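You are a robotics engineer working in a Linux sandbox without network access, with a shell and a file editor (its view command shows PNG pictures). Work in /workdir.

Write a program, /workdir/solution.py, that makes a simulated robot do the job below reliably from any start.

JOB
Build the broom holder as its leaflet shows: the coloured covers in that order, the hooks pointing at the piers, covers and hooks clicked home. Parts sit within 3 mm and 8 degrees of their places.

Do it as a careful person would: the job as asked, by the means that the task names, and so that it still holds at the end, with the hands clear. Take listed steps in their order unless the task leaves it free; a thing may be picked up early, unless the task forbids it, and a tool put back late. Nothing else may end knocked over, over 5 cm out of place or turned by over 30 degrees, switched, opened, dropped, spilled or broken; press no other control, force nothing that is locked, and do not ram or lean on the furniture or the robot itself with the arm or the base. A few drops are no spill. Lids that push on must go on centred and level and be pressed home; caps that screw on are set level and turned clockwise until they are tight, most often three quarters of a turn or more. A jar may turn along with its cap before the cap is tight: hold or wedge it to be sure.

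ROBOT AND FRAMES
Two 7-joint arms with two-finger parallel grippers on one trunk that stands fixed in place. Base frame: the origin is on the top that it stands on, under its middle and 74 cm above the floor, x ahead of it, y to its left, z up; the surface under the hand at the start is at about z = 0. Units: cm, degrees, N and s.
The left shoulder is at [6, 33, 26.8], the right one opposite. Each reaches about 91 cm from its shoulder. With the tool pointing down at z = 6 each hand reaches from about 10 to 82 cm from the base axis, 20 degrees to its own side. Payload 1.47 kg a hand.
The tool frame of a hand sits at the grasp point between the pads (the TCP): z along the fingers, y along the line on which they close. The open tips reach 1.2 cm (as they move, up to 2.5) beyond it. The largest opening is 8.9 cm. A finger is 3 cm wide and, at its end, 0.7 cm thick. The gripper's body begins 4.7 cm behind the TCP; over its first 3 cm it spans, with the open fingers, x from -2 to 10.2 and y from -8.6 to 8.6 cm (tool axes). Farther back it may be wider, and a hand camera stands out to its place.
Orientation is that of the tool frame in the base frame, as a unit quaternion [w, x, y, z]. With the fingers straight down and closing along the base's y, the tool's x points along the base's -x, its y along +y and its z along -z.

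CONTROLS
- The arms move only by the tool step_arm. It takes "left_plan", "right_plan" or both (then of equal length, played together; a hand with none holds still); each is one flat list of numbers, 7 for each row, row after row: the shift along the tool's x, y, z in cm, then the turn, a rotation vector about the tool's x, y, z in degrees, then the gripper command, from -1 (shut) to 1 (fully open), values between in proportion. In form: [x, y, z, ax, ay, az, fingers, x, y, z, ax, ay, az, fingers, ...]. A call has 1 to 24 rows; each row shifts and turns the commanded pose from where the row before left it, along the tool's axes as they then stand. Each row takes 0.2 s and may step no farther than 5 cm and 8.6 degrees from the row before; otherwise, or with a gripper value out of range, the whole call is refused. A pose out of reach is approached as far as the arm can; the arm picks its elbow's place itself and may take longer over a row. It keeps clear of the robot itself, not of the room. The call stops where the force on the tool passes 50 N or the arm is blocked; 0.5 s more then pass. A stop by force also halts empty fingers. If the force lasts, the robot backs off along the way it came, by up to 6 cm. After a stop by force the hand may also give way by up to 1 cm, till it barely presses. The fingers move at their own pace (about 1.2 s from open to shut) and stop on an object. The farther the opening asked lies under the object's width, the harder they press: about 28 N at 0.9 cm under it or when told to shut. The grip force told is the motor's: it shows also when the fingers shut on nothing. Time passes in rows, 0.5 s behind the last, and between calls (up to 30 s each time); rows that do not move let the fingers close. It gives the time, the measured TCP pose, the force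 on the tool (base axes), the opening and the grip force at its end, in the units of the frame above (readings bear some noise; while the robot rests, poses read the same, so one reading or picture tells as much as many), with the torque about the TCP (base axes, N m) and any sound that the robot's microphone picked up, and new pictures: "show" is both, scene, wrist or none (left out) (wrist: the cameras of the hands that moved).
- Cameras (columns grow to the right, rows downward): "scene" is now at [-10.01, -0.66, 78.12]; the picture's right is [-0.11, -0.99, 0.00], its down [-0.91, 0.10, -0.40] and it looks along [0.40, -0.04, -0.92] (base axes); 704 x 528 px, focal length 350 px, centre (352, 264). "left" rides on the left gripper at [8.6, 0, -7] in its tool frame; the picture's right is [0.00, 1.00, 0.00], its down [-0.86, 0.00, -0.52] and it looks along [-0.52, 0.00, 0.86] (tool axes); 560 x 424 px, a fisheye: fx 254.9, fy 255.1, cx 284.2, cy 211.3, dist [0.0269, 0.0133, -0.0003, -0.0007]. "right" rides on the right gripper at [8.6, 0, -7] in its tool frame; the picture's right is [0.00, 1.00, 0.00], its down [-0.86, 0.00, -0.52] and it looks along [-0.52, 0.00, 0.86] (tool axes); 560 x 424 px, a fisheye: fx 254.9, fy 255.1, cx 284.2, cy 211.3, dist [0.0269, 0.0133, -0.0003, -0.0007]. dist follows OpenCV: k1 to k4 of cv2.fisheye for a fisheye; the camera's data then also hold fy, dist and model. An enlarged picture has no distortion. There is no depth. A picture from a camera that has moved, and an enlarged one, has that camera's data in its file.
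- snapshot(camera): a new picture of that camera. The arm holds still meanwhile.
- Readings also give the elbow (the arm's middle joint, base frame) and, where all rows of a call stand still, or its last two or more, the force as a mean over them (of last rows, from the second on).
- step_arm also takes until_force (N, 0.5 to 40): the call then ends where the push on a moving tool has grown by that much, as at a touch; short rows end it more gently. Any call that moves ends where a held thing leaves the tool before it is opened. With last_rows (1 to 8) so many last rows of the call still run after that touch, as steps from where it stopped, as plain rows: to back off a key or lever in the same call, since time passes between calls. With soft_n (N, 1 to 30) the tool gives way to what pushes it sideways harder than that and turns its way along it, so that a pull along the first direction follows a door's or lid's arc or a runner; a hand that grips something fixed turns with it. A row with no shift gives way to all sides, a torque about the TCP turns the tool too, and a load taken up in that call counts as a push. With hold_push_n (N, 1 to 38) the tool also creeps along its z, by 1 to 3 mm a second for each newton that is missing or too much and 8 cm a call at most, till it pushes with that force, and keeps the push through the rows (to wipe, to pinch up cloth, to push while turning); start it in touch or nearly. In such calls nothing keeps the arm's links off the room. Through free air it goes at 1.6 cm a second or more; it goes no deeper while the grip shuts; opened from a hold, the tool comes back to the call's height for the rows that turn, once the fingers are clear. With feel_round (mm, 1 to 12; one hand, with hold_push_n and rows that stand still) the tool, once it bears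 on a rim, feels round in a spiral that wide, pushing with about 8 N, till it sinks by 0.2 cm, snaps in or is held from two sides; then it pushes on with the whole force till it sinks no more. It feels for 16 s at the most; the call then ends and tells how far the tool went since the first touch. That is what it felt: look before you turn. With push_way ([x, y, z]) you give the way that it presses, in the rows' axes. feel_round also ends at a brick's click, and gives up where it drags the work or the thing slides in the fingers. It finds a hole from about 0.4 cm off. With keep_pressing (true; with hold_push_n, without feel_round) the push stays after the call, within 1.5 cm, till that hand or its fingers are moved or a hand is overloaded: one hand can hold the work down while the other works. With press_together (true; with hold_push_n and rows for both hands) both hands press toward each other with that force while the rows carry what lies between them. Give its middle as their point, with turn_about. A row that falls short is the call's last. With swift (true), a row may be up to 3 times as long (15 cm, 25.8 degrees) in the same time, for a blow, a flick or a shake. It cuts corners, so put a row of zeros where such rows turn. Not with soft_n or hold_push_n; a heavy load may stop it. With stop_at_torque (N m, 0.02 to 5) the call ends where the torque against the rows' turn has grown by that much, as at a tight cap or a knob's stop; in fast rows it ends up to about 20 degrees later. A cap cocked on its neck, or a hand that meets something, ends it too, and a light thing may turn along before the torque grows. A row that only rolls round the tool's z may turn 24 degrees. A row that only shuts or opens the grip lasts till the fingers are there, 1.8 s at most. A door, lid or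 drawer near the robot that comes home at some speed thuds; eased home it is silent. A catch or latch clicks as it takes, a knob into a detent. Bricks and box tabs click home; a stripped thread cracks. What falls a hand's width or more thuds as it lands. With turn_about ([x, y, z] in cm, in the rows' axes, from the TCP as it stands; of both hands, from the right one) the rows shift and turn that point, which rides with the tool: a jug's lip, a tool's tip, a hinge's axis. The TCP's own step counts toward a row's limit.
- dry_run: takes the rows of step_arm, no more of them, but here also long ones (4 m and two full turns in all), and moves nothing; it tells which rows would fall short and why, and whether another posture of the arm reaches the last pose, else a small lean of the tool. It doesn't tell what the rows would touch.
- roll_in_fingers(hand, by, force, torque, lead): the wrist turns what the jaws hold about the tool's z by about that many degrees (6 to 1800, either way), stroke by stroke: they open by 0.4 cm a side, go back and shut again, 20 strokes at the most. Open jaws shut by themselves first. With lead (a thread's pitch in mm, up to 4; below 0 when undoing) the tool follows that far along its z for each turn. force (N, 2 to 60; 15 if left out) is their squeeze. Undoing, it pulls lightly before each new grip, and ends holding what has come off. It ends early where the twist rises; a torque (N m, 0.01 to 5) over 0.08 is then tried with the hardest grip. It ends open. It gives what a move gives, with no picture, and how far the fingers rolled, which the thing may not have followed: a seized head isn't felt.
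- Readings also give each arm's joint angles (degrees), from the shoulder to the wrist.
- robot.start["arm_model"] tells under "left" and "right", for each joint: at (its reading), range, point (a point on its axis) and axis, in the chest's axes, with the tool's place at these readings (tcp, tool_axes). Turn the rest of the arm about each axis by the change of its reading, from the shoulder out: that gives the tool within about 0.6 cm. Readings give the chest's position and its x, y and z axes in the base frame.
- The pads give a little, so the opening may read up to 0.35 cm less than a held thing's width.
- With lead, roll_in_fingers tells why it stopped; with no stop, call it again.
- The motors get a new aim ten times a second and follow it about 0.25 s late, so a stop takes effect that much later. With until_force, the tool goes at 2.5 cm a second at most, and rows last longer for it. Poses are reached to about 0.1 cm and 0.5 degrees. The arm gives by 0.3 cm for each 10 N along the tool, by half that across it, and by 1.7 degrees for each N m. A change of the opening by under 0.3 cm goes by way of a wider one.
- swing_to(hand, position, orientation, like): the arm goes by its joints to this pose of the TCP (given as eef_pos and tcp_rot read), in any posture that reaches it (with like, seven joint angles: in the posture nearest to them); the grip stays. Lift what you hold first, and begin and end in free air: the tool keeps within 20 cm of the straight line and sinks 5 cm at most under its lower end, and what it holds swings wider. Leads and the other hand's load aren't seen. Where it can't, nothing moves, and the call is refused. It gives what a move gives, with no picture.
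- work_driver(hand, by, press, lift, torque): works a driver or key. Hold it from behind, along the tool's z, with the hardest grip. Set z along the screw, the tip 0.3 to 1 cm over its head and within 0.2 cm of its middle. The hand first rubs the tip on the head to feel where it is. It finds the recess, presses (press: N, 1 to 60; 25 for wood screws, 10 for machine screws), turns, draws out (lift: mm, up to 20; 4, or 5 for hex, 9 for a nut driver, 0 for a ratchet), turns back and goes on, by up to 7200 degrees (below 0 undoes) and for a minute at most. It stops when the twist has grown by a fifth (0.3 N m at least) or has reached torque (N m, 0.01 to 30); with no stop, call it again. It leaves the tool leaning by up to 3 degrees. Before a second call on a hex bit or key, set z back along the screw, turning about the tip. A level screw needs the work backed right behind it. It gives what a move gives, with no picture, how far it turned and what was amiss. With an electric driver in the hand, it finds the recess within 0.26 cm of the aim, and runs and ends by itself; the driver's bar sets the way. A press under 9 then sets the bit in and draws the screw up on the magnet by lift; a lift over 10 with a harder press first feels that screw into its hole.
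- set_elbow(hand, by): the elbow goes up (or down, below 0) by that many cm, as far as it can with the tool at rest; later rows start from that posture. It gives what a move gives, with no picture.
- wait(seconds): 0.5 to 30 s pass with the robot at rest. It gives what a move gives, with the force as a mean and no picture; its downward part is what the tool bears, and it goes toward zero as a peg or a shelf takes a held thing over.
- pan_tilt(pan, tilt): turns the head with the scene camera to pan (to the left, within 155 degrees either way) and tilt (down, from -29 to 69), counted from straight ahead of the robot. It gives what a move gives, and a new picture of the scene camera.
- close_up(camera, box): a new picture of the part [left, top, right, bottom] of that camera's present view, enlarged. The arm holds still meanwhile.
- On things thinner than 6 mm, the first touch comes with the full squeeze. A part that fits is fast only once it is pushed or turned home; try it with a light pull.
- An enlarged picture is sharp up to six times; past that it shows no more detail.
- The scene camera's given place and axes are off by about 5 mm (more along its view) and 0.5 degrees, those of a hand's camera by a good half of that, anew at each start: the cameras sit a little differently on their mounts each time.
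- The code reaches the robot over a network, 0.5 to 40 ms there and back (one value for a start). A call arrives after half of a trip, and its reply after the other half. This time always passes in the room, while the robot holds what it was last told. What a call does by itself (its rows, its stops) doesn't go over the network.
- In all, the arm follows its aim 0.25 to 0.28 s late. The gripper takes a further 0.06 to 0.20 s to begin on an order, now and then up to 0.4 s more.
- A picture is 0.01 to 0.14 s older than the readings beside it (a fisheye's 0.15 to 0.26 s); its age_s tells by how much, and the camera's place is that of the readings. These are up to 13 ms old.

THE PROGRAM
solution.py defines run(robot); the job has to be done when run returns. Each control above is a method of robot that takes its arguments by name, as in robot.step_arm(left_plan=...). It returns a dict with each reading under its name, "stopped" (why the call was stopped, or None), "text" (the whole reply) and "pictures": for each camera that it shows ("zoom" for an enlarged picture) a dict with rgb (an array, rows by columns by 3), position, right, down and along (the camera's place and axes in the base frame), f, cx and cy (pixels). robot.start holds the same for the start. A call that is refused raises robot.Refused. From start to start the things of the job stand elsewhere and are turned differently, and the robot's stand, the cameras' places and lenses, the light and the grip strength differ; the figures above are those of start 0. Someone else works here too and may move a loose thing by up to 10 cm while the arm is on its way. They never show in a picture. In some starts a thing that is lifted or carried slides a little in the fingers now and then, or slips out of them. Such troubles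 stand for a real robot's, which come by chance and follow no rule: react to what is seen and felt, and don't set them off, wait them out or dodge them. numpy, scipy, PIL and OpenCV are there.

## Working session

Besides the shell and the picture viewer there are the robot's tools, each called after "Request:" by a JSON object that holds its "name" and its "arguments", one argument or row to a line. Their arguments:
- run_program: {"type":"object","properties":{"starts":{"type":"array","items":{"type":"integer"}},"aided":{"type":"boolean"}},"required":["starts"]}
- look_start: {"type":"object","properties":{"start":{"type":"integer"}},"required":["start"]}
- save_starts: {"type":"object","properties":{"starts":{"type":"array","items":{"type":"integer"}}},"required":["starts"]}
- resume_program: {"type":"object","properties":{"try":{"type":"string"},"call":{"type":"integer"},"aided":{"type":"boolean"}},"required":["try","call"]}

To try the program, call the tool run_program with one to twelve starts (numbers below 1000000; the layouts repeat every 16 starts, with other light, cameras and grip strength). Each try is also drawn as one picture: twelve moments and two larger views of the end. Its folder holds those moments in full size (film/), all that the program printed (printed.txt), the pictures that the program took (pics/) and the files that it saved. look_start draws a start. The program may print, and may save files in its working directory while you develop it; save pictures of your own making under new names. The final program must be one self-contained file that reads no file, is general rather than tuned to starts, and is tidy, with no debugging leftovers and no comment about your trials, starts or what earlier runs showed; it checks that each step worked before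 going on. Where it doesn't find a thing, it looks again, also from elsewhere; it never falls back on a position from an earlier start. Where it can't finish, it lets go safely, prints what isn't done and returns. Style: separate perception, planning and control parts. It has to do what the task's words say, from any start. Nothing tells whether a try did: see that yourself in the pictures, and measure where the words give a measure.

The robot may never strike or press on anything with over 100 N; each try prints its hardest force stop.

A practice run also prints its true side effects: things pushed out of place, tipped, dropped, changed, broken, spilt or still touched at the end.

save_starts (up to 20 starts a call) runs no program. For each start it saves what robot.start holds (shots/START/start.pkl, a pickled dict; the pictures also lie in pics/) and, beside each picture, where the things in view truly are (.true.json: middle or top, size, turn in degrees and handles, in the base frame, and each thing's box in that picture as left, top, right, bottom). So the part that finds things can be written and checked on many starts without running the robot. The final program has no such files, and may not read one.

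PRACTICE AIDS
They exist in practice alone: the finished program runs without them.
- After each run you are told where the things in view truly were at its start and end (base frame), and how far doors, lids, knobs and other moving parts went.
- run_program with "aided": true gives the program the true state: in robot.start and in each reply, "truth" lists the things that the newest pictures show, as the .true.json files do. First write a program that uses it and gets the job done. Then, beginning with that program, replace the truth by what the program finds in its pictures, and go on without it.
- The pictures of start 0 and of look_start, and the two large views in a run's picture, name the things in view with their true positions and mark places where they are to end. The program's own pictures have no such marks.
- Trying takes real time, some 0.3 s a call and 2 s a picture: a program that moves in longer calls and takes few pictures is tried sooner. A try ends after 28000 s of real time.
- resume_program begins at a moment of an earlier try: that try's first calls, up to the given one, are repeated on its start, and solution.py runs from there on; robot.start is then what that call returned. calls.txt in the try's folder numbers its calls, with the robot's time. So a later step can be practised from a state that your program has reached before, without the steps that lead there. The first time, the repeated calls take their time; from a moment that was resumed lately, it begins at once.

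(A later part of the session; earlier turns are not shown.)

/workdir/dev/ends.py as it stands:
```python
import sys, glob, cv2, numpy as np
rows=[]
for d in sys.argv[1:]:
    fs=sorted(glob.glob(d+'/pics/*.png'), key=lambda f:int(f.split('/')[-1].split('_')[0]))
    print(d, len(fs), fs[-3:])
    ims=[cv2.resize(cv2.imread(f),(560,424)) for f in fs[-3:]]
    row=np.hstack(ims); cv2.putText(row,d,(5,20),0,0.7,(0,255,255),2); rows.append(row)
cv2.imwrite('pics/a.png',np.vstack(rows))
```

View /workdir/pics/a.png

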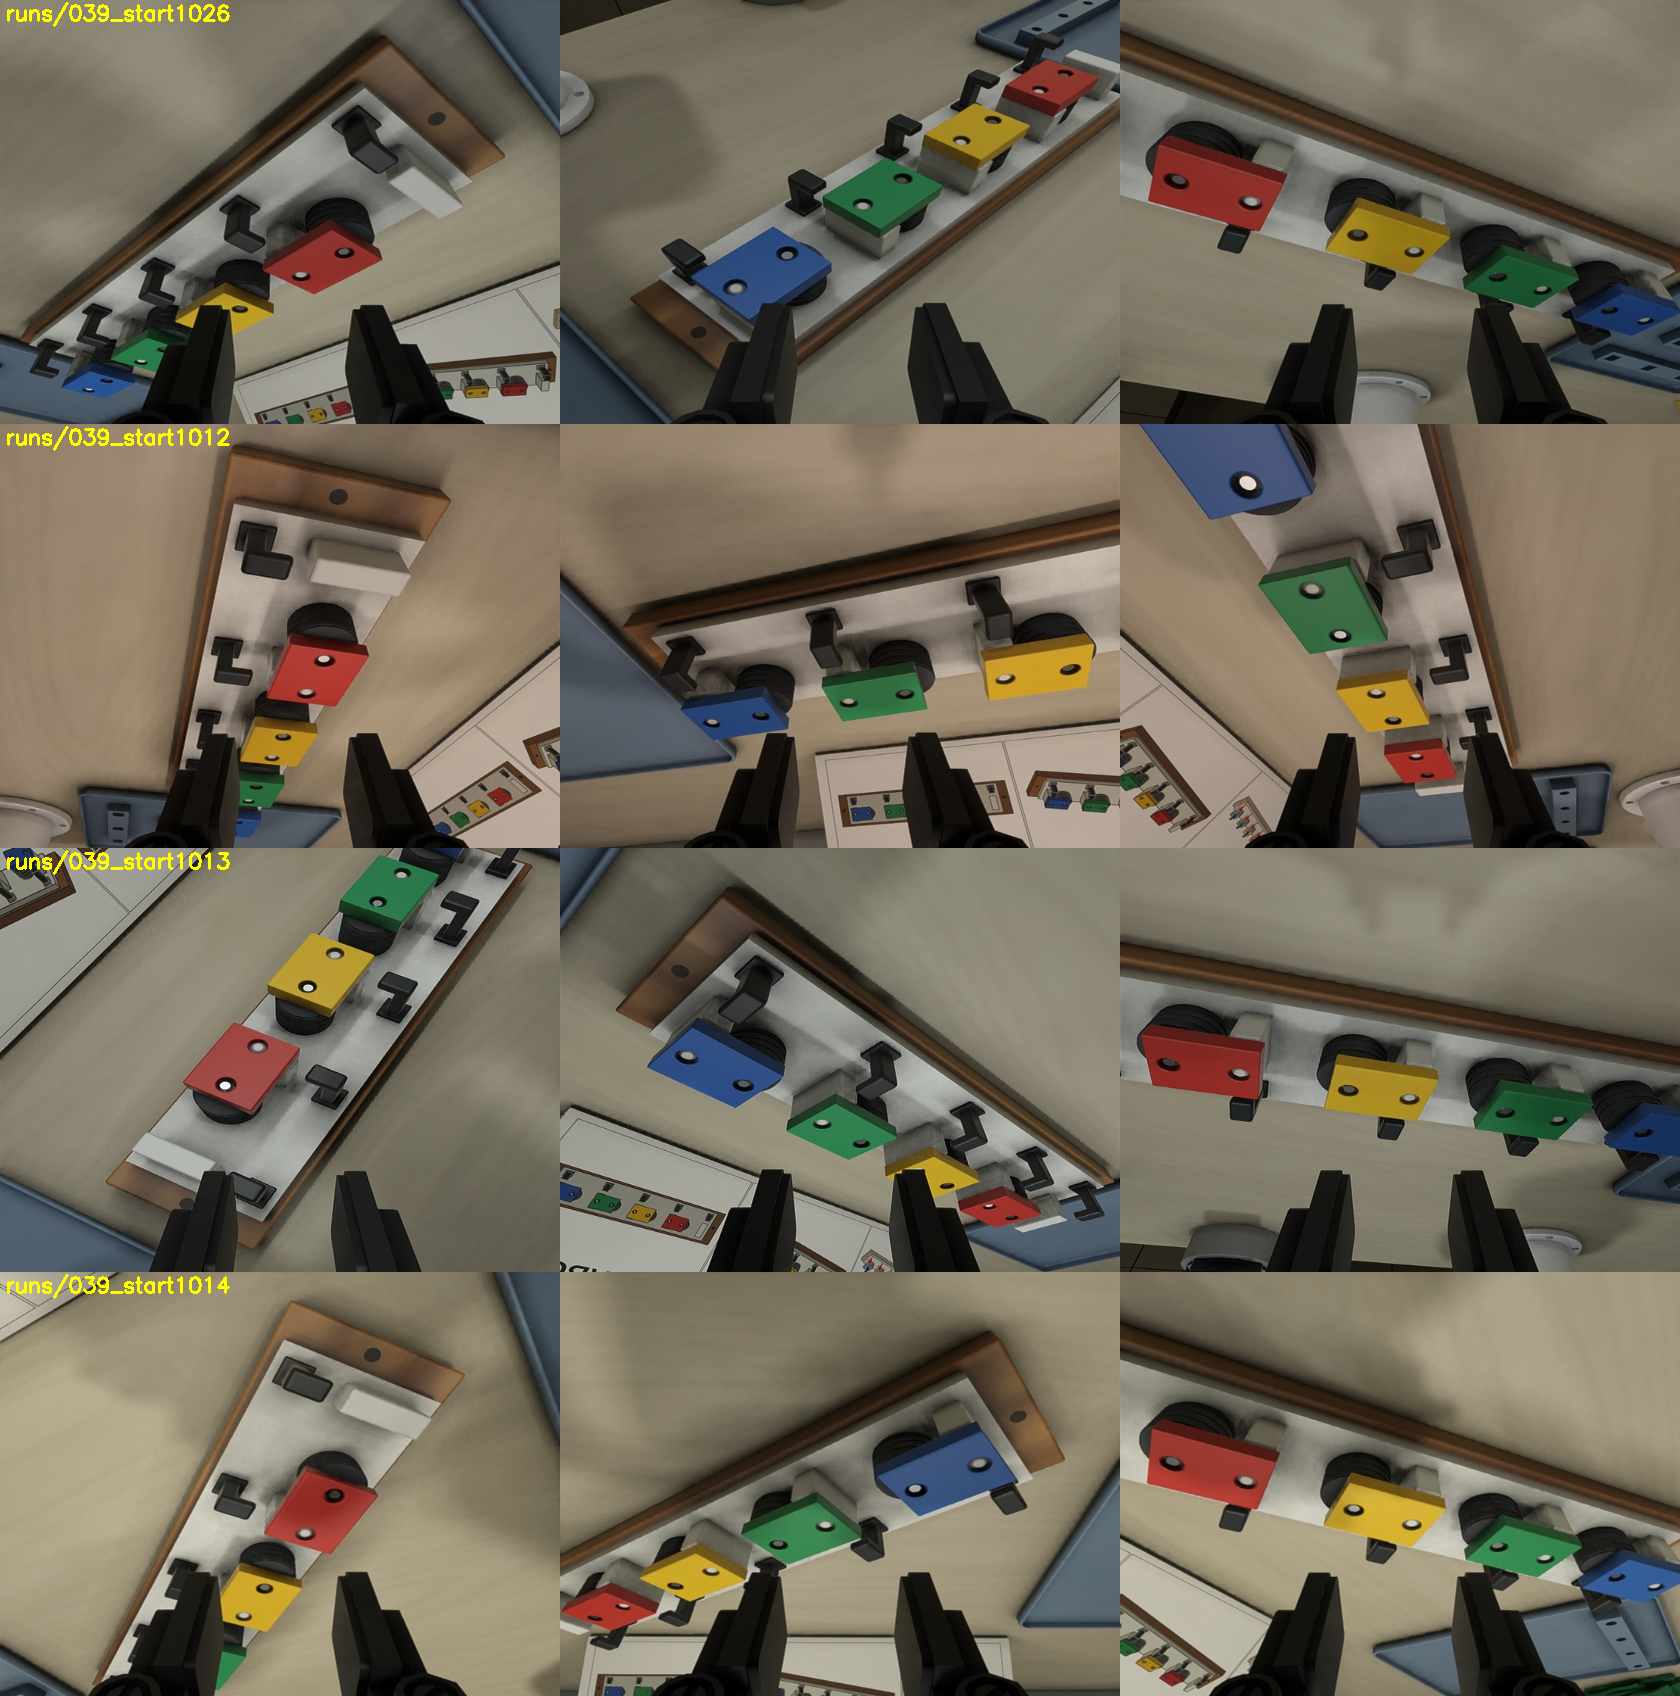

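Request:
{"name": "run_program", "arguments": {
  "starts": [1015,1016,1017,1018,1019,1020],
  "aided": false
}}

```text
start 1015: the program ran to its end; ended at 938 s after 609 calls; force stops 0; side effects: none; picture: runs/040_start1015/film.png
truly, at the start (base frame, cm): holder rail middle [37.8, -9.0, 3.5], turned -90.0 degrees; steel axle middle [27.7, 31.1, 2.9], turned -84.0 degrees; rubber roller middle [48.3, 7.2, 1.4], turned 46.0 degrees; steel axle middle [28.2, 26.7, 2.9], turned -84.0 degrees; rubber roller middle [22.1, -14.3, 1.4], turned 35.0 degrees; steel axle middle [28.6, 22.3, 2.9], turned -84.0 degrees; rubber roller middle [14.7, 16.4, 1.4], turned 76.0 degrees; steel axle middle [29.0, 17.9, 2.9], turned -84.0 degrees; rubber roller middle [48.7, 25.1, 1.8], turned 10.0 degrees; red cover middle [49.0, -49.0, 1.0], turned 114.0 degrees; yellow cover middle [48.3, -41.0, 1.0], turned -91.0 degrees; green cover middle [41.1, -49.2, 1.0], turned -91.0 degrees; blue cover middle [40.3, -41.2, 1.0], turned 83.0 degrees; cloth hook middle [28.4, -29.3, 1.0], turned -149.0 degrees; cloth hook middle [11.0, -42.7, 0.8], turned -103.0 degrees; cloth hook middle [16.8, -43.4, 2.3], turned 78.0 degrees
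truly, at the end (base frame, cm): holder rail middle [37.8, -9.1, 3.5], turned -90.0 degrees; rubber roller middle [39.2, -6.1, 4.6], turned 17.0 degrees; steel axle middle [39.2, -6.1, 4.5], turned -160.0 degrees; rubber roller middle [39.2, -22.2, 4.6], turned 27.0 degrees; steel axle middle [39.2, -14.1, 4.5], turned -125.0 degrees; rubber roller middle [39.2, 1.9, 4.6], turned 45.0 degrees; steel axle middle [39.1, -22.1, 4.5], turned -120.0 degrees; rubber roller middle [39.2, -14.2, 4.6], turned -77.0 degrees; red cover middle [39.2, 0.4, 6.6], turned 90.0 degrees; yellow cover middle [39.2, -7.6, 6.6], turned -90.0 degrees; green cover middle [39.2, -15.6, 6.6], turned -90.0 degrees; blue cover middle [39.2, -23.6, 6.6], turned 90.0 degrees; cloth hook middle [35.1, -17.1, 4.4], turned -89.0 degrees; cloth hook middle [35.1, -25.1, 4.4], turned -90.0 degrees; cloth hook middle [35.1, -1.1, 4.4], turned -90.0 degrees; cloth hook middle [35.1, 6.9, 4.4], turned -90.0 degrees

start 1016: the program ran to its end; ended at 910 s after 563 calls; force stops 0; side effects: none; picture: runs/040_start1016/film.png
truly, at the start (base frame, cm): holder rail middle [38.4, 0.3, 3.5], turned -91.0 degrees; steel axle middle [27.6, 41.1, 2.9], turned -91.0 degrees; rubber roller middle [49.9, 17.6, 1.4], turned 88.0 degrees; steel axle middle [27.5, 36.7, 2.9], turned -91.0 degrees; rubber roller middle [39.1, 29.4, 1.8], turned -111.0 degrees; steel axle middle [27.4, 32.3, 2.9], turned -91.0 degrees; rubber roller middle [50.4, 7.2, 1.4], turned 135.0 degrees; steel axle middle [27.3, 27.9, 2.9], turned -91.0 degrees; rubber roller middle [19.7, 17.0, 1.4], turned 75.0 degrees; red cover middle [54.4, -34.0, 0.6], turned -179.0 degrees; yellow cover middle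 [47.7, -24.9, 1.0], turned 106.0 degrees; green cover middle [42.6, -37.5, 1.0], turned -9.0 degrees; blue cover middle [40.3, -27.3, 1.0], turned -90.0 degrees; cloth hook middle [21.7, -26.6, 2.3], turned -157.0 degrees; cloth hook middle [28.2, -31.5, 2.8], turned -90.0 degrees; cloth hook middle [27.7, -46.5, 1.0], turned 3.0 degrees
truly, at the end (base frame, cm): holder rail middle [38.6, 0.3, 3.5], turned -91.0 degrees; steel axle middle [40.1, 11.3, 4.5], turned 139.0 degrees; rubber roller middle [40.0, 3.3, 4.6], turned 162.0 degrees; steel axle middle [40.0, 3.3, 4.5], turned 180.0 degrees; rubber roller middle [40.1, 11.3, 4.6], turned -143.0 degrees; steel axle middle [39.9, -4.8, 4.5], turned -160.0 degrees; rubber roller middle [39.7, -12.7, 4.6], turned 67.0 degrees; steel axle middle [39.8, -12.7, 4.5], turned -141.0 degrees; rubber roller middle [39.9, -4.8, 4.6], turned 47.0 degrees; red cover middle [40.1, 9.8, 6.6], turned -90.0 degrees; yellow cover middle [40.0, 1.8, 6.6], turned 89.0 degrees; green cover middle [39.9, -6.2, 6.6], turned 89.0 degrees; blue cover middle [39.7, -14.2, 6.6], turned -91.0 degrees; cloth hook middle [36.0, 8.3, 4.4], turned -91.0 degrees; cloth hook middle [35.9, 0.3, 4.4], turned -91.0 degrees; cloth hook middle [35.7, -15.7, 4.4], turned -91.0 degrees

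start 1017: the program ran to its end; ended at 1444 s after 793 calls; force stops 0; side effects: none; picture: runs/040_start1017/film.png
truly, at the start (base frame, cm): holder rail middle [33.9, 6.3, 3.5], turned -81.0 degrees; steel axle middle [23.4, 46.9, 2.9], turned -91.0 degrees; rubber roller middle [20.9, 14.6, 1.4], turned 164.0 degrees; steel axle middle [23.3, 42.5, 2.9], turned -91.0 degrees; rubber roller middle [5.8, 22.8, 1.4], turned 125.0 degrees; steel axle middle [23.2, 38.1, 2.9], turned -91.0 degrees; rubber roller middle [22.1, 23.3, 1.4], turned -90.0 degrees; steel axle middle [23.1, 33.7, 2.9], turned -91.0 degrees; rubber roller middle [37.3, 45.6, 1.8], turned 71.0 degrees; red cover middle [42.3, -30.7, 1.0], turned -90.0 degrees; yellow cover middle [43.4, -19.2, 1.0], turned 12.0 degrees; green cover middle [35.3, -30.7, 1.0], turned -90.0 degrees; blue cover middle [32.5, -23.5, 1.0], turned -145.0 degrees; cloth hook middle [20.6, -20.0, 2.7], turned -124.0 degrees; cloth hook middle [15.7, -26.8, 0.7], turned 47.0 degrees; cloth hook middle [24.5, -39.8, 2.3], turned 64.0 degrees
truly, at the end (base frame, cm): holder rail middle [33.9, 6.2, 3.5], turned -81.0 degrees; steel axle middle [33.7, 17.3, 4.5], turned 169.0 degrees; rubber roller middle [34.8, 9.5, 4.6], turned -174.0 degrees; steel axle middle [37.2, -6.4, 4.5], turned -132.0 degrees; rubber roller middle [36.0, 1.4, 4.6], turned 41.0 degrees; steel axle middle [34.8, 9.4, 4.5], turned -132.0 degrees; rubber roller middle [37.2, -6.4, 4.6], turned -93.0 degrees; steel axle middle [36.0, 1.4, 4.5], turned -152.0 degrees; rubber roller middle [33.7, 17.2, 4.6], turned 27.0 degrees; red cover middle [33.9, 15.8, 6.6], turned -82.0 degrees; yellow cover middle [35.1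, 7.9, 6.6], turned 98.0 degrees; green cover middle [36.2, 0.0, 6.6], turned -82.0 degrees; blue cover middle [37.4, -7.9, 6.6], turned -82.0 degrees; cloth hook middle [30.1, 13.7, 4.4], turned -82.0 degrees; cloth hook middle [33.6, -10.0, 4.4], turned -81.0 degrees; cloth hook middle [31.3, 5.8, 4.4], turned -82.0 degrees
Trying again: the yellow cover lay too tight to be gripped.
Trying again: the hook lay too tight to be gripped.
Trying again: the hook lay too tight to be gripped.

start 1018: the program ran to its end; ended at 911 s after 568 calls; force stops 0; side effects: none; picture: runs/040_start1018/film.png
truly, at the start (base frame, cm): holder rail middle [32.2, 0.1, 3.5], turned 19.0 degrees; steel axle middle [30.4, 41.6, 2.9], turned -91.0 degrees; rubber roller middle [22.9, 16.1, 1.4], turned -91.0 degrees; steel axle middle [30.4, 37.2, 2.9], turned -91.0 degrees; rubber roller middle [47.6, 17.9, 1.4], turned 138.0 degrees; steel axle middle [30.3, 32.8, 2.9], turned -91.0 degrees; rubber roller middle [50.4, 28.4, 1.8], turned -100.0 degrees; steel axle middle [30.3, 28.4, 2.9], turned -91.0 degrees; rubber roller middle [17.2, 28.8, 1.4], turned -64.0 degrees; red cover middle [46.8, -34.2, 1.0], turned 48.0 degrees; yellow cover middle [47.1, -14.8, 0.6], turned -167.0 degrees; green cover middle [40.3, -35.7, 1.0], turned -90.0 degrees; blue cover middle [40.3, -27.3, 1.0], turned -90.0 degrees; cloth hook middle [31.1, -14.6, 2.3], turned -168.0 degrees; cloth hook middle [17.9, -21.9, 2.3], turned 74.0 degrees; cloth hook middle [19.3, -27.4, 2.3], turned -105.0 degrees
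truly, at the end (base frame, cm): holder rail middle [32.3, 0.1, 3.5], turned 19.0 degrees; steel axle middle [44.1, 5.7, 4.5], turned -91.0 degrees; rubber roller middle [21.5, -2.1, 4.6], turned -166.0 degrees; steel axle middle [36.5, 3.1, 4.5], turned -87.0 degrees; rubber roller middle [29.0, 0.5, 4.6], turned 113.0 degrees; steel axle middle [29.0, 0.5, 4.5], turned -91.0 degrees; rubber roller middle [44.0, 5.8, 4.6], turned -80.0 degrees; steel axle middle [21.4, -2.1, 4.5], turned -92.0 degrees; rubber roller middle [36.5, 3.2, 4.6], turned -67.0 degrees; red cover middle [22.8, -1.7, 6.6], turned 19.0 degrees; yellow cover middle [30.4, 1.0, 6.6], turned -161.0 degrees; green cover middle [37.9, 3.6, 6.6], turned 19.0 degrees; blue cover middle [45.5, 6.2, 6.6], turned 19.0 degrees; cloth hook middle [48.2, 2.9, 4.4], turned 19.0 degrees; cloth hook middle [40.7, 0.2, 4.4], turned 19.0 degrees; cloth hook middle [33.1, -2.4, 4.4], turned 19.0 degrees
Trying again: the roller was not gripped.

start 1019: the program ran to its end; ended at 1036 s after 619 calls; force stops 0; side effects: none; picture: runs/040_start1019/film.png
truly, at the start (base frame, cm): holder rail middle [32.8, -4.0, 3.5], turned -90.0 degrees; steel axle middle [23.3, 35.1, 2.9], turned -90.0 degrees; rubber roller middle [14.3, 12.4, 1.4], turned -127.0 degrees; steel axle middle [23.3, 30.7, 2.9], turned -90.0 degrees; rubber roller middle [32.7, 34.9, 1.8], turned -89.0 degrees; steel axle middle [23.3, 26.3, 2.9], turned -90.0 degrees; rubber roller middle [25.7, 40.9, 1.4], turned 89.0 degrees; steel axle middle [23.3, 21.9, 2.9], turned -90.0 degrees; rubber roller middle [43.5, -4.2, 1.4], turned 177.0 degrees; red cover middle [43.1, -40.9, 1.0], turned 86.0 degrees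; yellow cover middle [39.4, -32.3, 1.0], turned 111.0 degrees; green cover middle [35.3, -40.7, 1.0], turned -90.0 degrees; blue cover middle [32.4, -29.1, 1.0], turned -1.0 degrees; cloth hook middle [21.5, -20.6, 2.3], turned -18.0 degrees; cloth hook middle [15.0, -32.2, 0.7], turned 19.0 degrees; cloth hook middle [20.2, -40.6, 2.7], turned -68.0 degrees
truly, at the end (base frame, cm): holder rail middle [33.0, -4.0, 3.5], turned -90.0 degrees; steel axle middle [34.4, 7.0, 4.5], turned -159.0 degrees; rubber roller middle [34.4, -9.1, 4.6], turned -160.0 degrees; steel axle middle [34.4, -1.0, 4.5], turned -141.0 degrees; rubber roller middle [34.4, -1.1, 4.6], turned -79.0 degrees; steel axle middle [34.4, -9.1, 4.5], turned -145.0 degrees; rubber roller middle [34.5, 7.0, 4.6], turned 100.0 degrees; steel axle middle [34.4, -17.1, 4.5], turned -141.0 degrees; rubber roller middle [34.4, -17.1, 4.6], turned 167.0 degrees; red cover middle [34.4, 5.5, 6.6], turned 90.0 degrees; yellow cover middle [34.4, -2.5, 6.6], turned 90.0 degrees; green cover middle [34.4, -10.5, 6.6], turned -90.0 degrees; blue cover middle [34.4, -18.5, 6.6], turned 90.0 degrees; cloth hook middle [30.3, 12.0, 4.4], turned -90.0 degrees; cloth hook middle [30.3, -20.0, 4.4], turned -90.0 degrees; cloth hook middle [30.3, -4.0, 4.4], turned -90.0 degrees
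Trying again: the hook was not where it had been.
Trying again: the hook lay too tight to be gripped.
Trying again: the hook lay too tight to be gripped.
Trying again: the hook lay too tight to be gripped.

start 1020: the program ran to its end; ended at 905 s after 550 calls; force stops 0; side effects: none; picture: runs/040_start1020/film.png
truly, at the start (base frame, cm): holder rail middle [26.3, 1.2, 3.5], turned 73.0 degrees; steel axle middle [26.2, 40.8, 2.9], turned -86.0 degrees; rubber roller middle [37.2, 39.5, 1.8], turned 87.0 degrees; steel axle middle [26.5, 36.4, 2.9], turned -86.0 degrees; rubber roller middle [45.4, 41.1, 1.8], turned -104.0 degrees; steel axle middle [26.8, 32.0, 2.9], turned -86.0 degrees; rubber roller middle [41.5, 19.6, 1.4], turned -133.0 degrees; steel axle middle [27.1, 27.6, 2.9], turned -86.0 degrees; rubber roller middle [46.9, 7.6, 1.4], turned -53.0 degrees; red cover middle [47.3, -35.7, 1.0], turned -90.0 degrees; yellow cover middle [46.0, -16.8, 0.6], turned -64.0 degrees; green cover middle [40.3, -35.7, 1.0], turned -90.0 degrees; blue cover middle [40.3, -27.3, 1.0], turned -90.0 degrees; cloth hook middle [14.6, -23.2, 2.3], turned 168.0 degrees; cloth hook middle [16.7, -32.4, 2.3], turned 170.0 degrees; cloth hook middle [25.8, -32.3, 2.7], turned -12.0 degrees
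truly, at the end (base frame, cm): holder rail middle [26.2, 1.2, 3.5], turned 73.0 degrees; steel axle middle [28.7, 14.0, 4.5], turned -57.0 degrees; rubber roller middle [26.3, 6.3, 4.6], turned 88.0 degrees; steel axle middle [26.3, 6.4, 4.5], turned -37.0 degrees; rubber roller middle [28.7, 14.1, 4.6], turned -72.0 degrees; steel axle middle [24.0, -1.3, 4.5], turned -37.0 degrees; rubber roller middle [24.0, -1.3, 4.6], turned -150.0 degrees; steel axle middle [21.7, -8.9, 4.5], turned -17.0 degrees; rubber roller middle [21.7, -8.9, 4.6], turned -60.0 degrees; red cover middle [22.1, -7.5, 6.6], turned -107.0 degrees; yellow cover middle [24.4, 0.1, 6.6], turned -107.0 degrees; green cover middle [26.8, 7.8, 6.6], turned -107.0 degrees; blue cover middle [29.1, 15.4, 6.6], turned 73.0 degrees; cloth hook middle [33.4, 15.7, 4.4], turned 73.0 degrees; cloth hook middle [26.4, -7.3, 4.4], turned 73.0 degrees; cloth hook middle [28.8, 0.4, 4.4], turned 73.0 degrees
Trying again: the hook was not gripped.
```

```bash
cd /workdir; cmp solution.py runs/040_start1020/solution.py && cmp solution.py runs/039_start1026/solution.py && echo same; timeout 60 python3 dev/ends.py runs/040_start1015 runs/040_start1016 runs/040_start1017; cp pics/a.png pics/end_a.png; timeout 60 python3 dev/ends.py runs/040_start1018 runs/040_start1019 runs/040_start1020; cp pics/a.png pics/end_b.png; head -5 runs/040_start1015/calls.txt | cut -c1-250; for d in runs/039_* runs/040_*; do echo $d clicks $(grep -ci click $d/calls.txt) thud $(grep -ci thud $d/calls.txt); done
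```

```text
same
runs/040_start1015 122 ['runs/040_start1015/pics/651_zoom.png', 'runs/040_start1015/pics/654_zoom.png', 'runs/040_start1015/pics/657_zoom.png']
runs/040_start1016 129 ['runs/040_start1016/pics/604_zoom.png', 'runs/040_start1016/pics/607_zoom.png', 'runs/040_start1016/pics/611_zoom.png']
runs/040_start1017 186 ['runs/040_start1017/pics/843_zoom.png', 'runs/040_start1017/pics/846_zoom.png', 'runs/040_start1017/pics/849_zoom.png']
runs/040_start1018 134 ['runs/040_start1018/pics/610_zoom.png', 'runs/040_start1018/pics/613_zoom.png', 'runs/040_start1018/pics/616_zoom.png']
runs/040_start1019 141 ['runs/040_start1019/pics/659_zoom.png', 'runs/040_start1019/pics/662_zoom.png', 'runs/040_start1019/pics/665_zoom.png']
runs/040_start1020 126 ['runs/040_start1020/pics/591_zoom.png', 'runs/040_start1020/pics/595_zoom.png', 'runs/040_start1020/pics/598_zoom.png']
1 1.3 s step_arm
2 2.1 s step_arm
3 3.0 s swing_to
4 5.5 s swing_to
5 8.0 s swing_to
runs/039_start1012 clicks 0 thud 0
runs/039_start1013 clicks 0 thud 0
runs/039_start1014 clicks 0 thud 0
runs/039_start1026 clicks 0 thud 0
runs/040_start1015 clicks 0 thud 0
runs/040_start1016 clicks 0 thud 0
runs/040_start1017 clicks 0 thud 0
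runs/040_start1018 clicks 0 thud 0
runs/040_start1019 clicks 0 thud 0
runs/040_start1020 clicks 0 thud 0
```

View /workdir/pics/end_a.png

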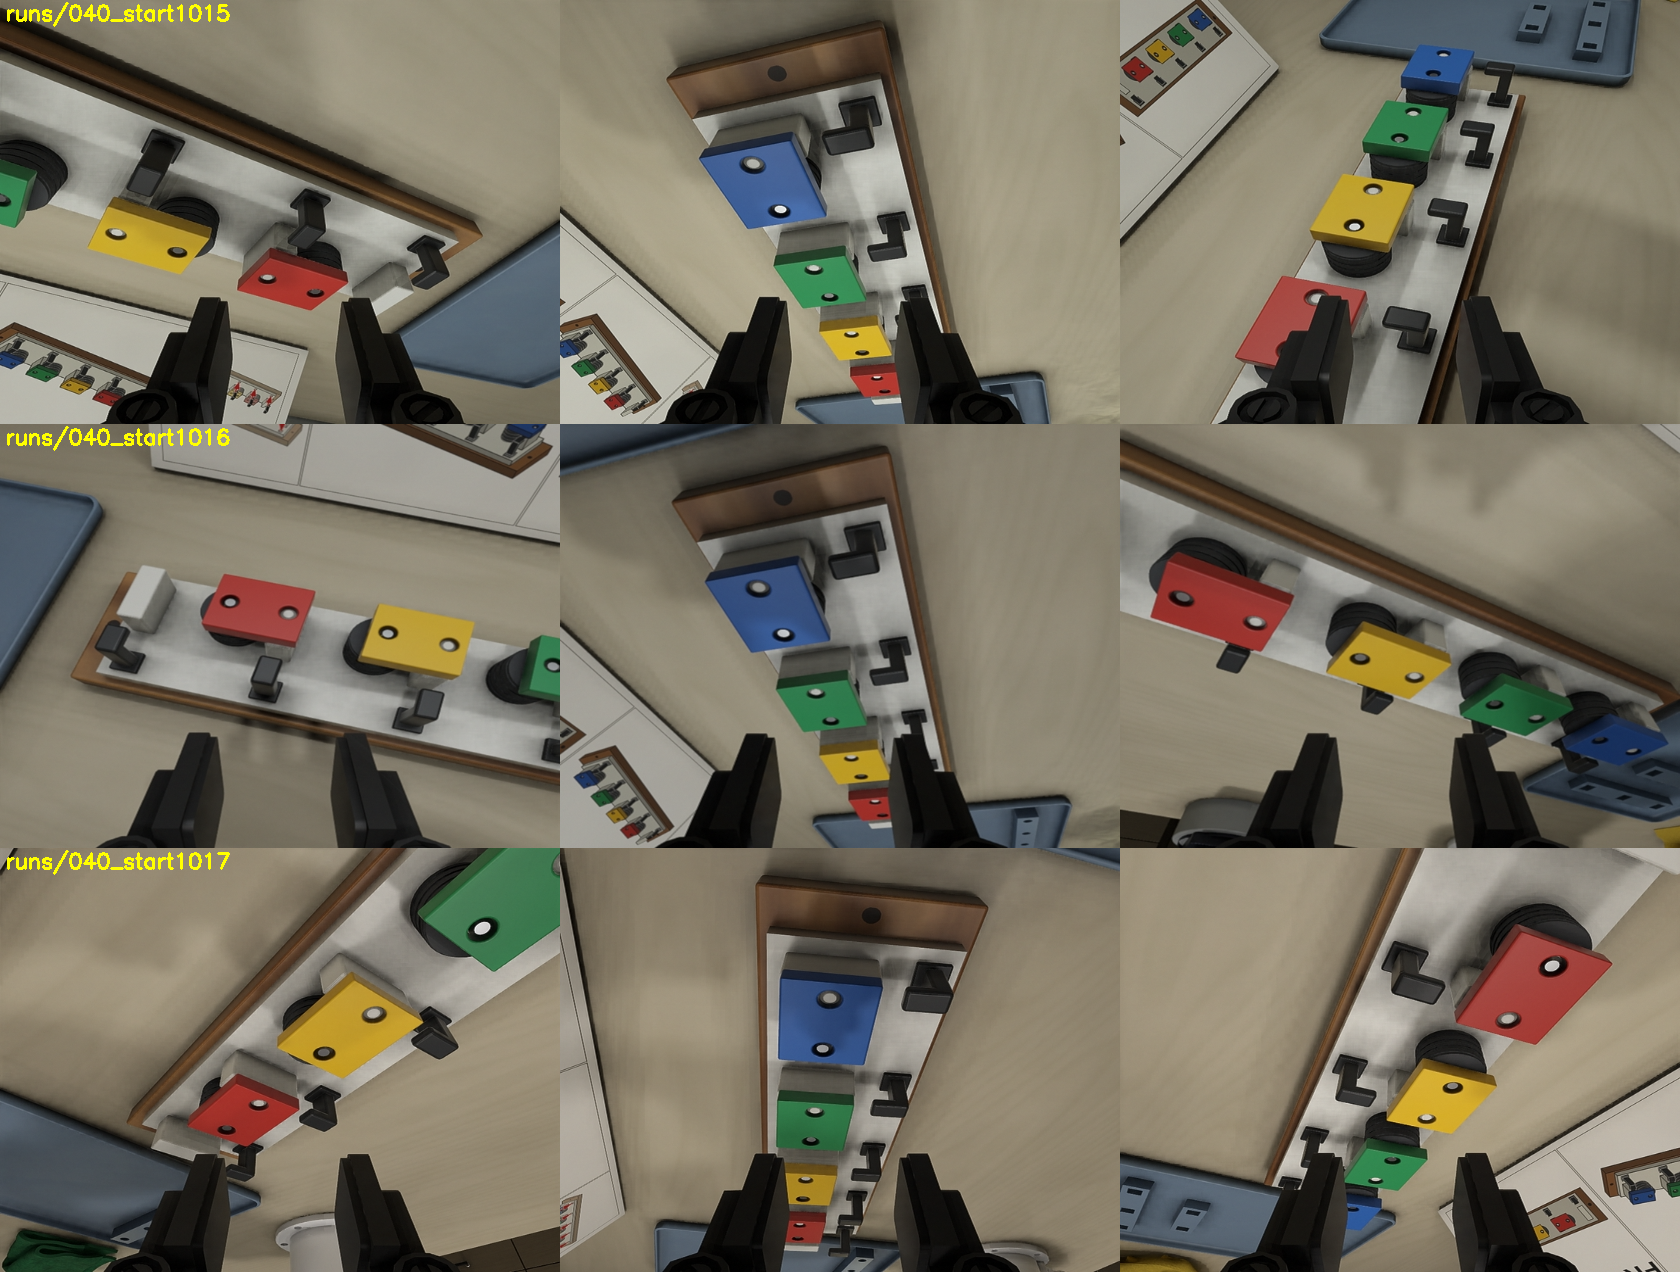

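View /workdir/pics/end_b.png

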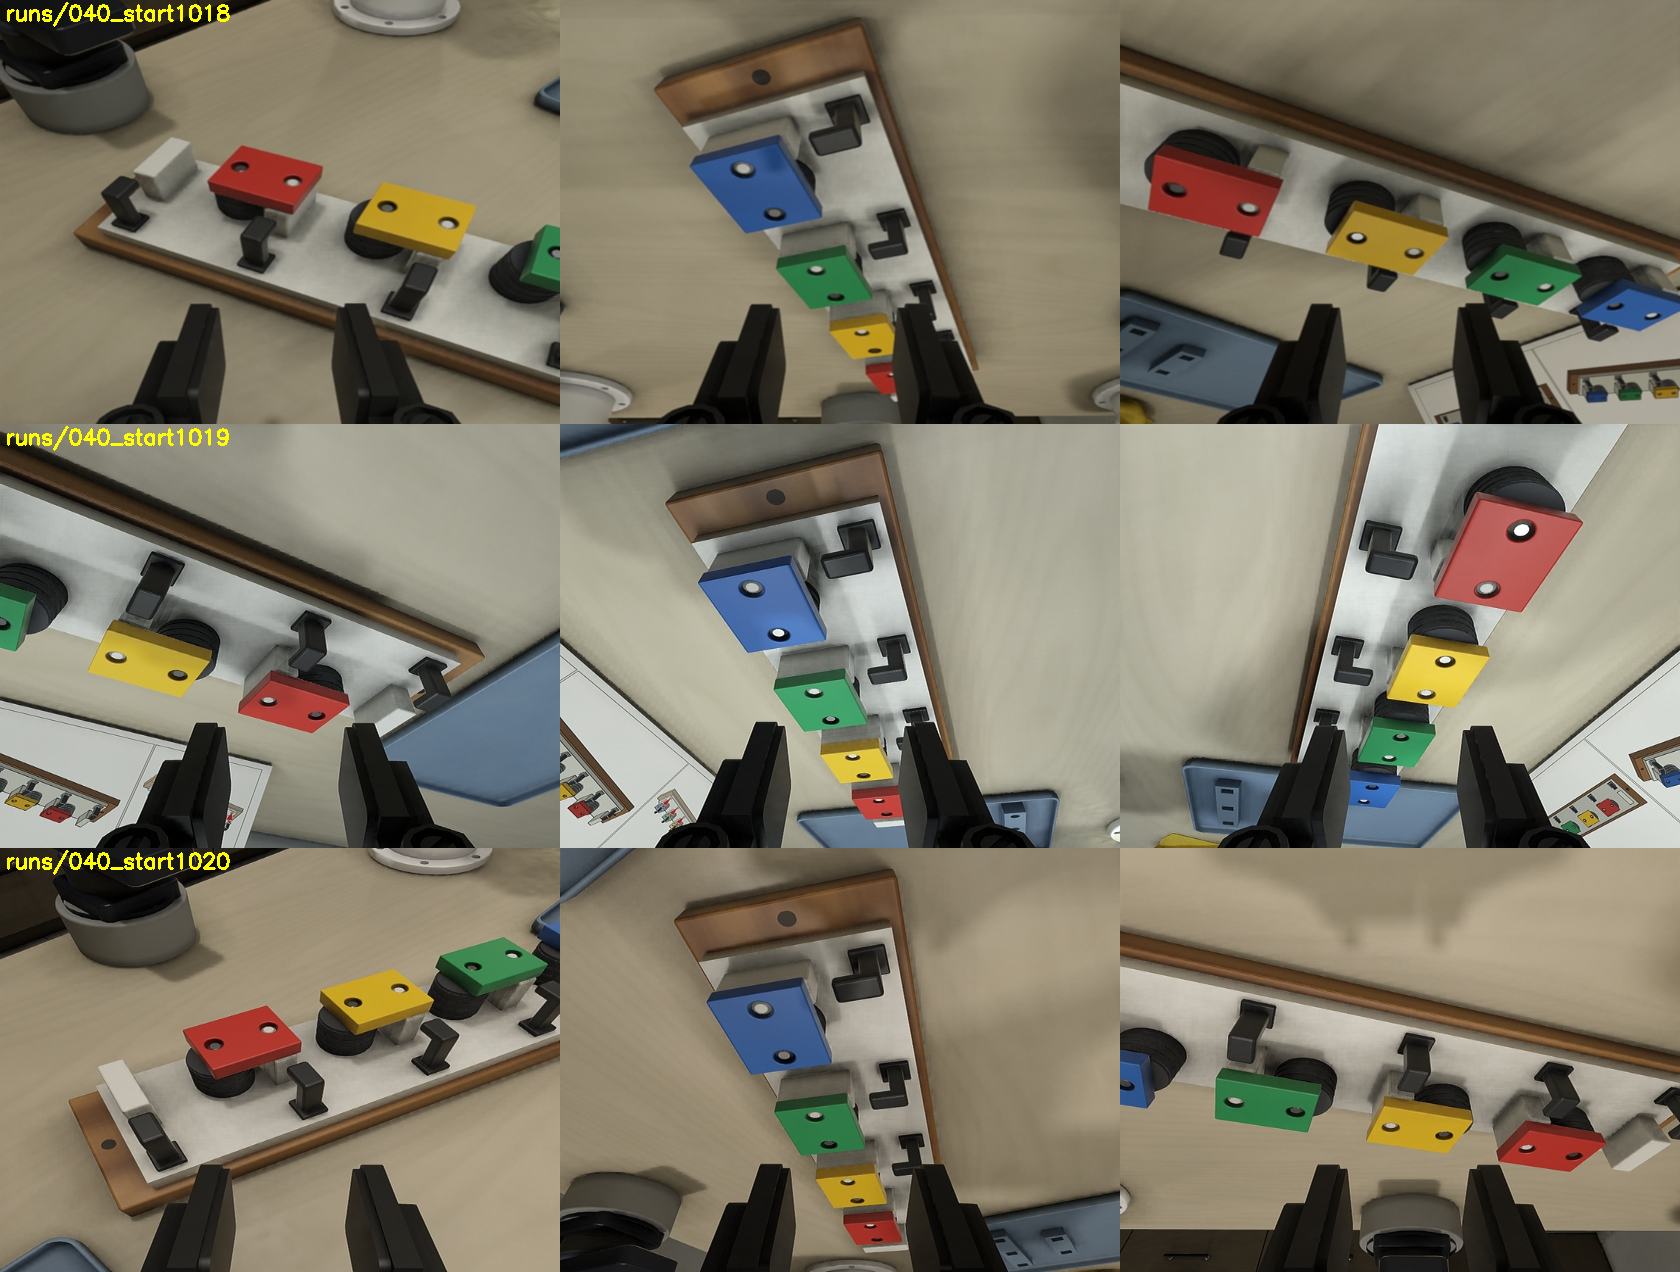

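```bash
cd /workdir; cat > dev/meas.py <<'E'
import numpy as np
# start: rail (x,y,yaw), axles, rollers, covers (x,y,yaw) red..blue, hooks (x,y,yaw)
D={
1026:((36.7,-18.7,-88),[(37.8,-7.7),(38.1,-15.7),(38.3,-23.7),(38.6,-31.7)],[(38.3,-23.8),(38.6,-31.7),(37.8,-7.8),(38.0,-15.7)],[(37.8,-9.2,-88),(38.1,-17.2,-88),(38.4,-25.2,92),(38.6,-33.2,-88)],[(33.6,-2.8,-88),(34.1,-18.8,-88),(34.4,-26.8,-88)]),
1012:((27.0,-0.3,-89),[(28.6,-13.3),(28.4,2.7),(28.5,-5.2),(28.2,10.8)],[(28.3,2.7),(28.5,-5.2),(28.2,10.8),(28.6,-13.3)],[(28.3,9.2,-89),(28.4,1.2,-89),(28.5,-6.8,-89),(28.7,-14.8,91)],[(24.6,-16.3,-88),(24.5,-8.3,-89),(24.4,-0.3,-89)]),
1013:((37.8,-9.1,-90),[(39.2,1.9),(39.2,-6.2),(39.3,-14.2),(39.3,-22.1)],[(39.3,-14.2),(39.3,-22.2),(39.2,-6.2),(39.2,1.9)],[(39.2,0.4,91),(39.2,-7.6,-90),(39.3,-15.6,-90),(39.3,-23.6,-90)],[(35.1,6.8,-90),(35.3,-25.2,-89),(35.2,-17.2,-90)]),
1014:((34.8,-9.2,125),[(40.0,-19.0),(35.4,-12.5),(26.2,0.6),(30.8,-5.9)],[(26.2,0.6),(40.0,-19.1),(35.4,-12.5),(30.8,-6.0)],[(39.1,-17.8,-55),(34.5,-11.2,-55),(29.9,-4.7,-55),(25.3,1.9,125)],[(46.2,-20.8,125),(32.4,-1.1,126),(41.6,-14.2,125)]),
1015:((37.8,-9.1,-90),[(39.2,-6.1),(39.2,-14.1),(39.1,-22.1)],[(39.2,-6.1),(39.2,-22.2),(39.2,1.9),(39.2,-14.2)],[(39.2,0.4,90),(39.2,-7.6,-90),(39.2,-15.6,-90),(39.2,-23.6,90)],[(35.1,-17.1,-89),(35.1,-25.1,-90),(35.1,-1.1,-90),(35.1,6.9,-90)]),
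1016:((38.6,0.3,-91),[(40.1,11.3),(40.0,3.3),(39.9,-4.8),(39.8,-12.7)],[(40.0,3.3),(40.1,11.3),(39.7,-12.7),(39.9,-4.8)],[(40.1,9.8,-90),(40.0,1.8,89),(39.9,-6.2,89),(39.7,-14.2,-91)],[(36.0,8.3,-91),(35.9,0.3,-91),(35.7,-15.7,-91)]),
1017:((33.9,6.2,-81),[(33.7,17.3),(37.2,-6.4),(34.8,9.4),(36.0,1.4)],[(34.8,9.5),(36.0,1.4),(37.2,-6.4),(33.7,17.2)],[(33.9,15.8,-82),(35.1,7.9,98),(36.2,0.0,-82),(37.4,-7.9,-82)],[(30.1,13.7,-82),(33.6,-10.0,-81),(31.3,5.8,-82)]),
1018:((32.3,0.1,19),[(44.1,5.7),(36.5,3.1),(29.0,0.5),(21.4,-2.1)],[(21.5,-2.1),(29.0,0.5),(44.0,5.8),(36.5,3.2)],[(22.8,-1.7,19),(30.4,1.0,-161),(37.9,3.6,19),(45.5,6.2,19)],[(48.2,2.9,19),(40.7,0.2,19),(33.1,-2.4,19)]),
1019:((33.0,-4.0,-90),[(34.4,7.0),(34.4,-1.0),(34.4,-9.1),(34.4,-17.1)],[(34.4,-9.1),(34.4,-1.1),(34.5,7.0),(34.4,-17.1)],[(34.4,5.5,90),(34.4,-2.5,90),(34.4,-10.5,-90),(34.4,-18.5,90)],[(30.3,12.0,-90),(30.3,-20.0,-90),(30.3,-4.0,-90)]),
1020:((26.2,1.2,73),[(28.7,14.0),(26.3,6.4),(24.0,-1.3),(21.7,-8.9)],[(26.3,6.3),(28.7,14.1),(24.0,-1.3),(21.7,-8.9)],[(22.1,-7.5,-107),(24.4,0.1,-107),(26.8,7.8,-107),(29.1,15.4,73)],[(33.4,15.7,73),(26.4,-7.3,73),(28.8,0.4,73)])}
PX=np.array([-16,-8,0,8,16.]); AX=PX[1:]-3
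for s,(r,ax,ro,co,ho) in D.items():
    best=None
    for dy in np.linspace(-.5,.5,11):   # the rail's turn is printed to whole degrees
        a=np.radians(r[2]+dy); R=np.array([[np.cos(a),np.sin(a)],[-np.sin(a),np.cos(a)]])
        loc=lambda p:R@(np.array(p[:2])-r[:2])
        e=[min(np.hypot(loc(p)[0]-AX,loc(p)[1]-1.4)) for p in ax+ro]
        e+=[np.hypot(loc(p)[0]-(x+1.5),loc(p)[1]-1.4) for p,x in zip(co,AX)]
        e+=[min(np.hypot(loc(p)[0]-PX,loc(p)[1]+2.65)) for p in ho]
        if dy==0 or abs(dy)<1e-9: plain=max(e)
        best=max(e) if best is None else min(best,max(e))
    ang=max([abs((p[2]-r[2]+90)%180-90) for p in co]+[abs((p[2]-r[2]+180)%360-180) for p in ho])
    print(s,'worst mm %.1f (%.1f with the printed turn)'%(10*best,10*plain),'worst deg',ang)
E
timeout 60 python3 dev/meas.py
python3 - <<'E'
import glob,cv2,numpy as np
d='runs/040_start1015'
fs=sorted(glob.glob(d+'/pics/*zoom.png'), key=lambda f:int(f.split('/')[-1].split('_')[0]))
n=len(fs); print(n)
pick=[fs[int(n*q)] for q in (0.50,0.54,0.58,0.62,0.66,0.70,0.74,0.78)]
ims=[]
for f in pick:
    im=cv2.resize(cv2.imread(f),(420,318)); cv2.putText(im,f.split('/')[-1],(5,20),0,0.6,(0,255,255),2); ims.append(im)
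last=cv2.imread(fs[-3]); h,w=last.shape[:2]
crop=cv2.resize(last[int(.5*h):int(.8*h),int(.38*w):int(.68*w)],(420,318),interpolation=cv2.INTER_CUBIC); cv2.putText(crop,'end',(5,20),0,0.6,(0,255,255),2)
ims.append(crop)
cv2.imwrite('pics/axle1015.png',np.vstack([np.hstack(ims[i:i+3]) for i in (0,3,6)]))
E
```

```text
1026 worst mm 1.5 (1.7 with the printed turn) worst deg 0
1012 worst mm 0.8 (0.8 with the printed turn) worst deg 1
1013 worst mm 1.3 (1.8 with the printed turn) worst deg 1
1014 worst mm 0.9 (0.9 with the printed turn) worst deg 1
1015 worst mm 1.0 (1.0 with the printed turn) worst deg 1
1016 worst mm 1.0 (1.0 with the printed turn) worst deg 1
1017 worst mm 1.3 (1.9 with the printed turn) worst deg 1
1018 worst mm 1.4 (2.0 with the printed turn) worst deg 0
1019 worst mm 1.0 (1.0 with the printed turn) worst deg 0
1020 worst mm 0.9 (0.9 with the printed turn) worst deg 0
90
```

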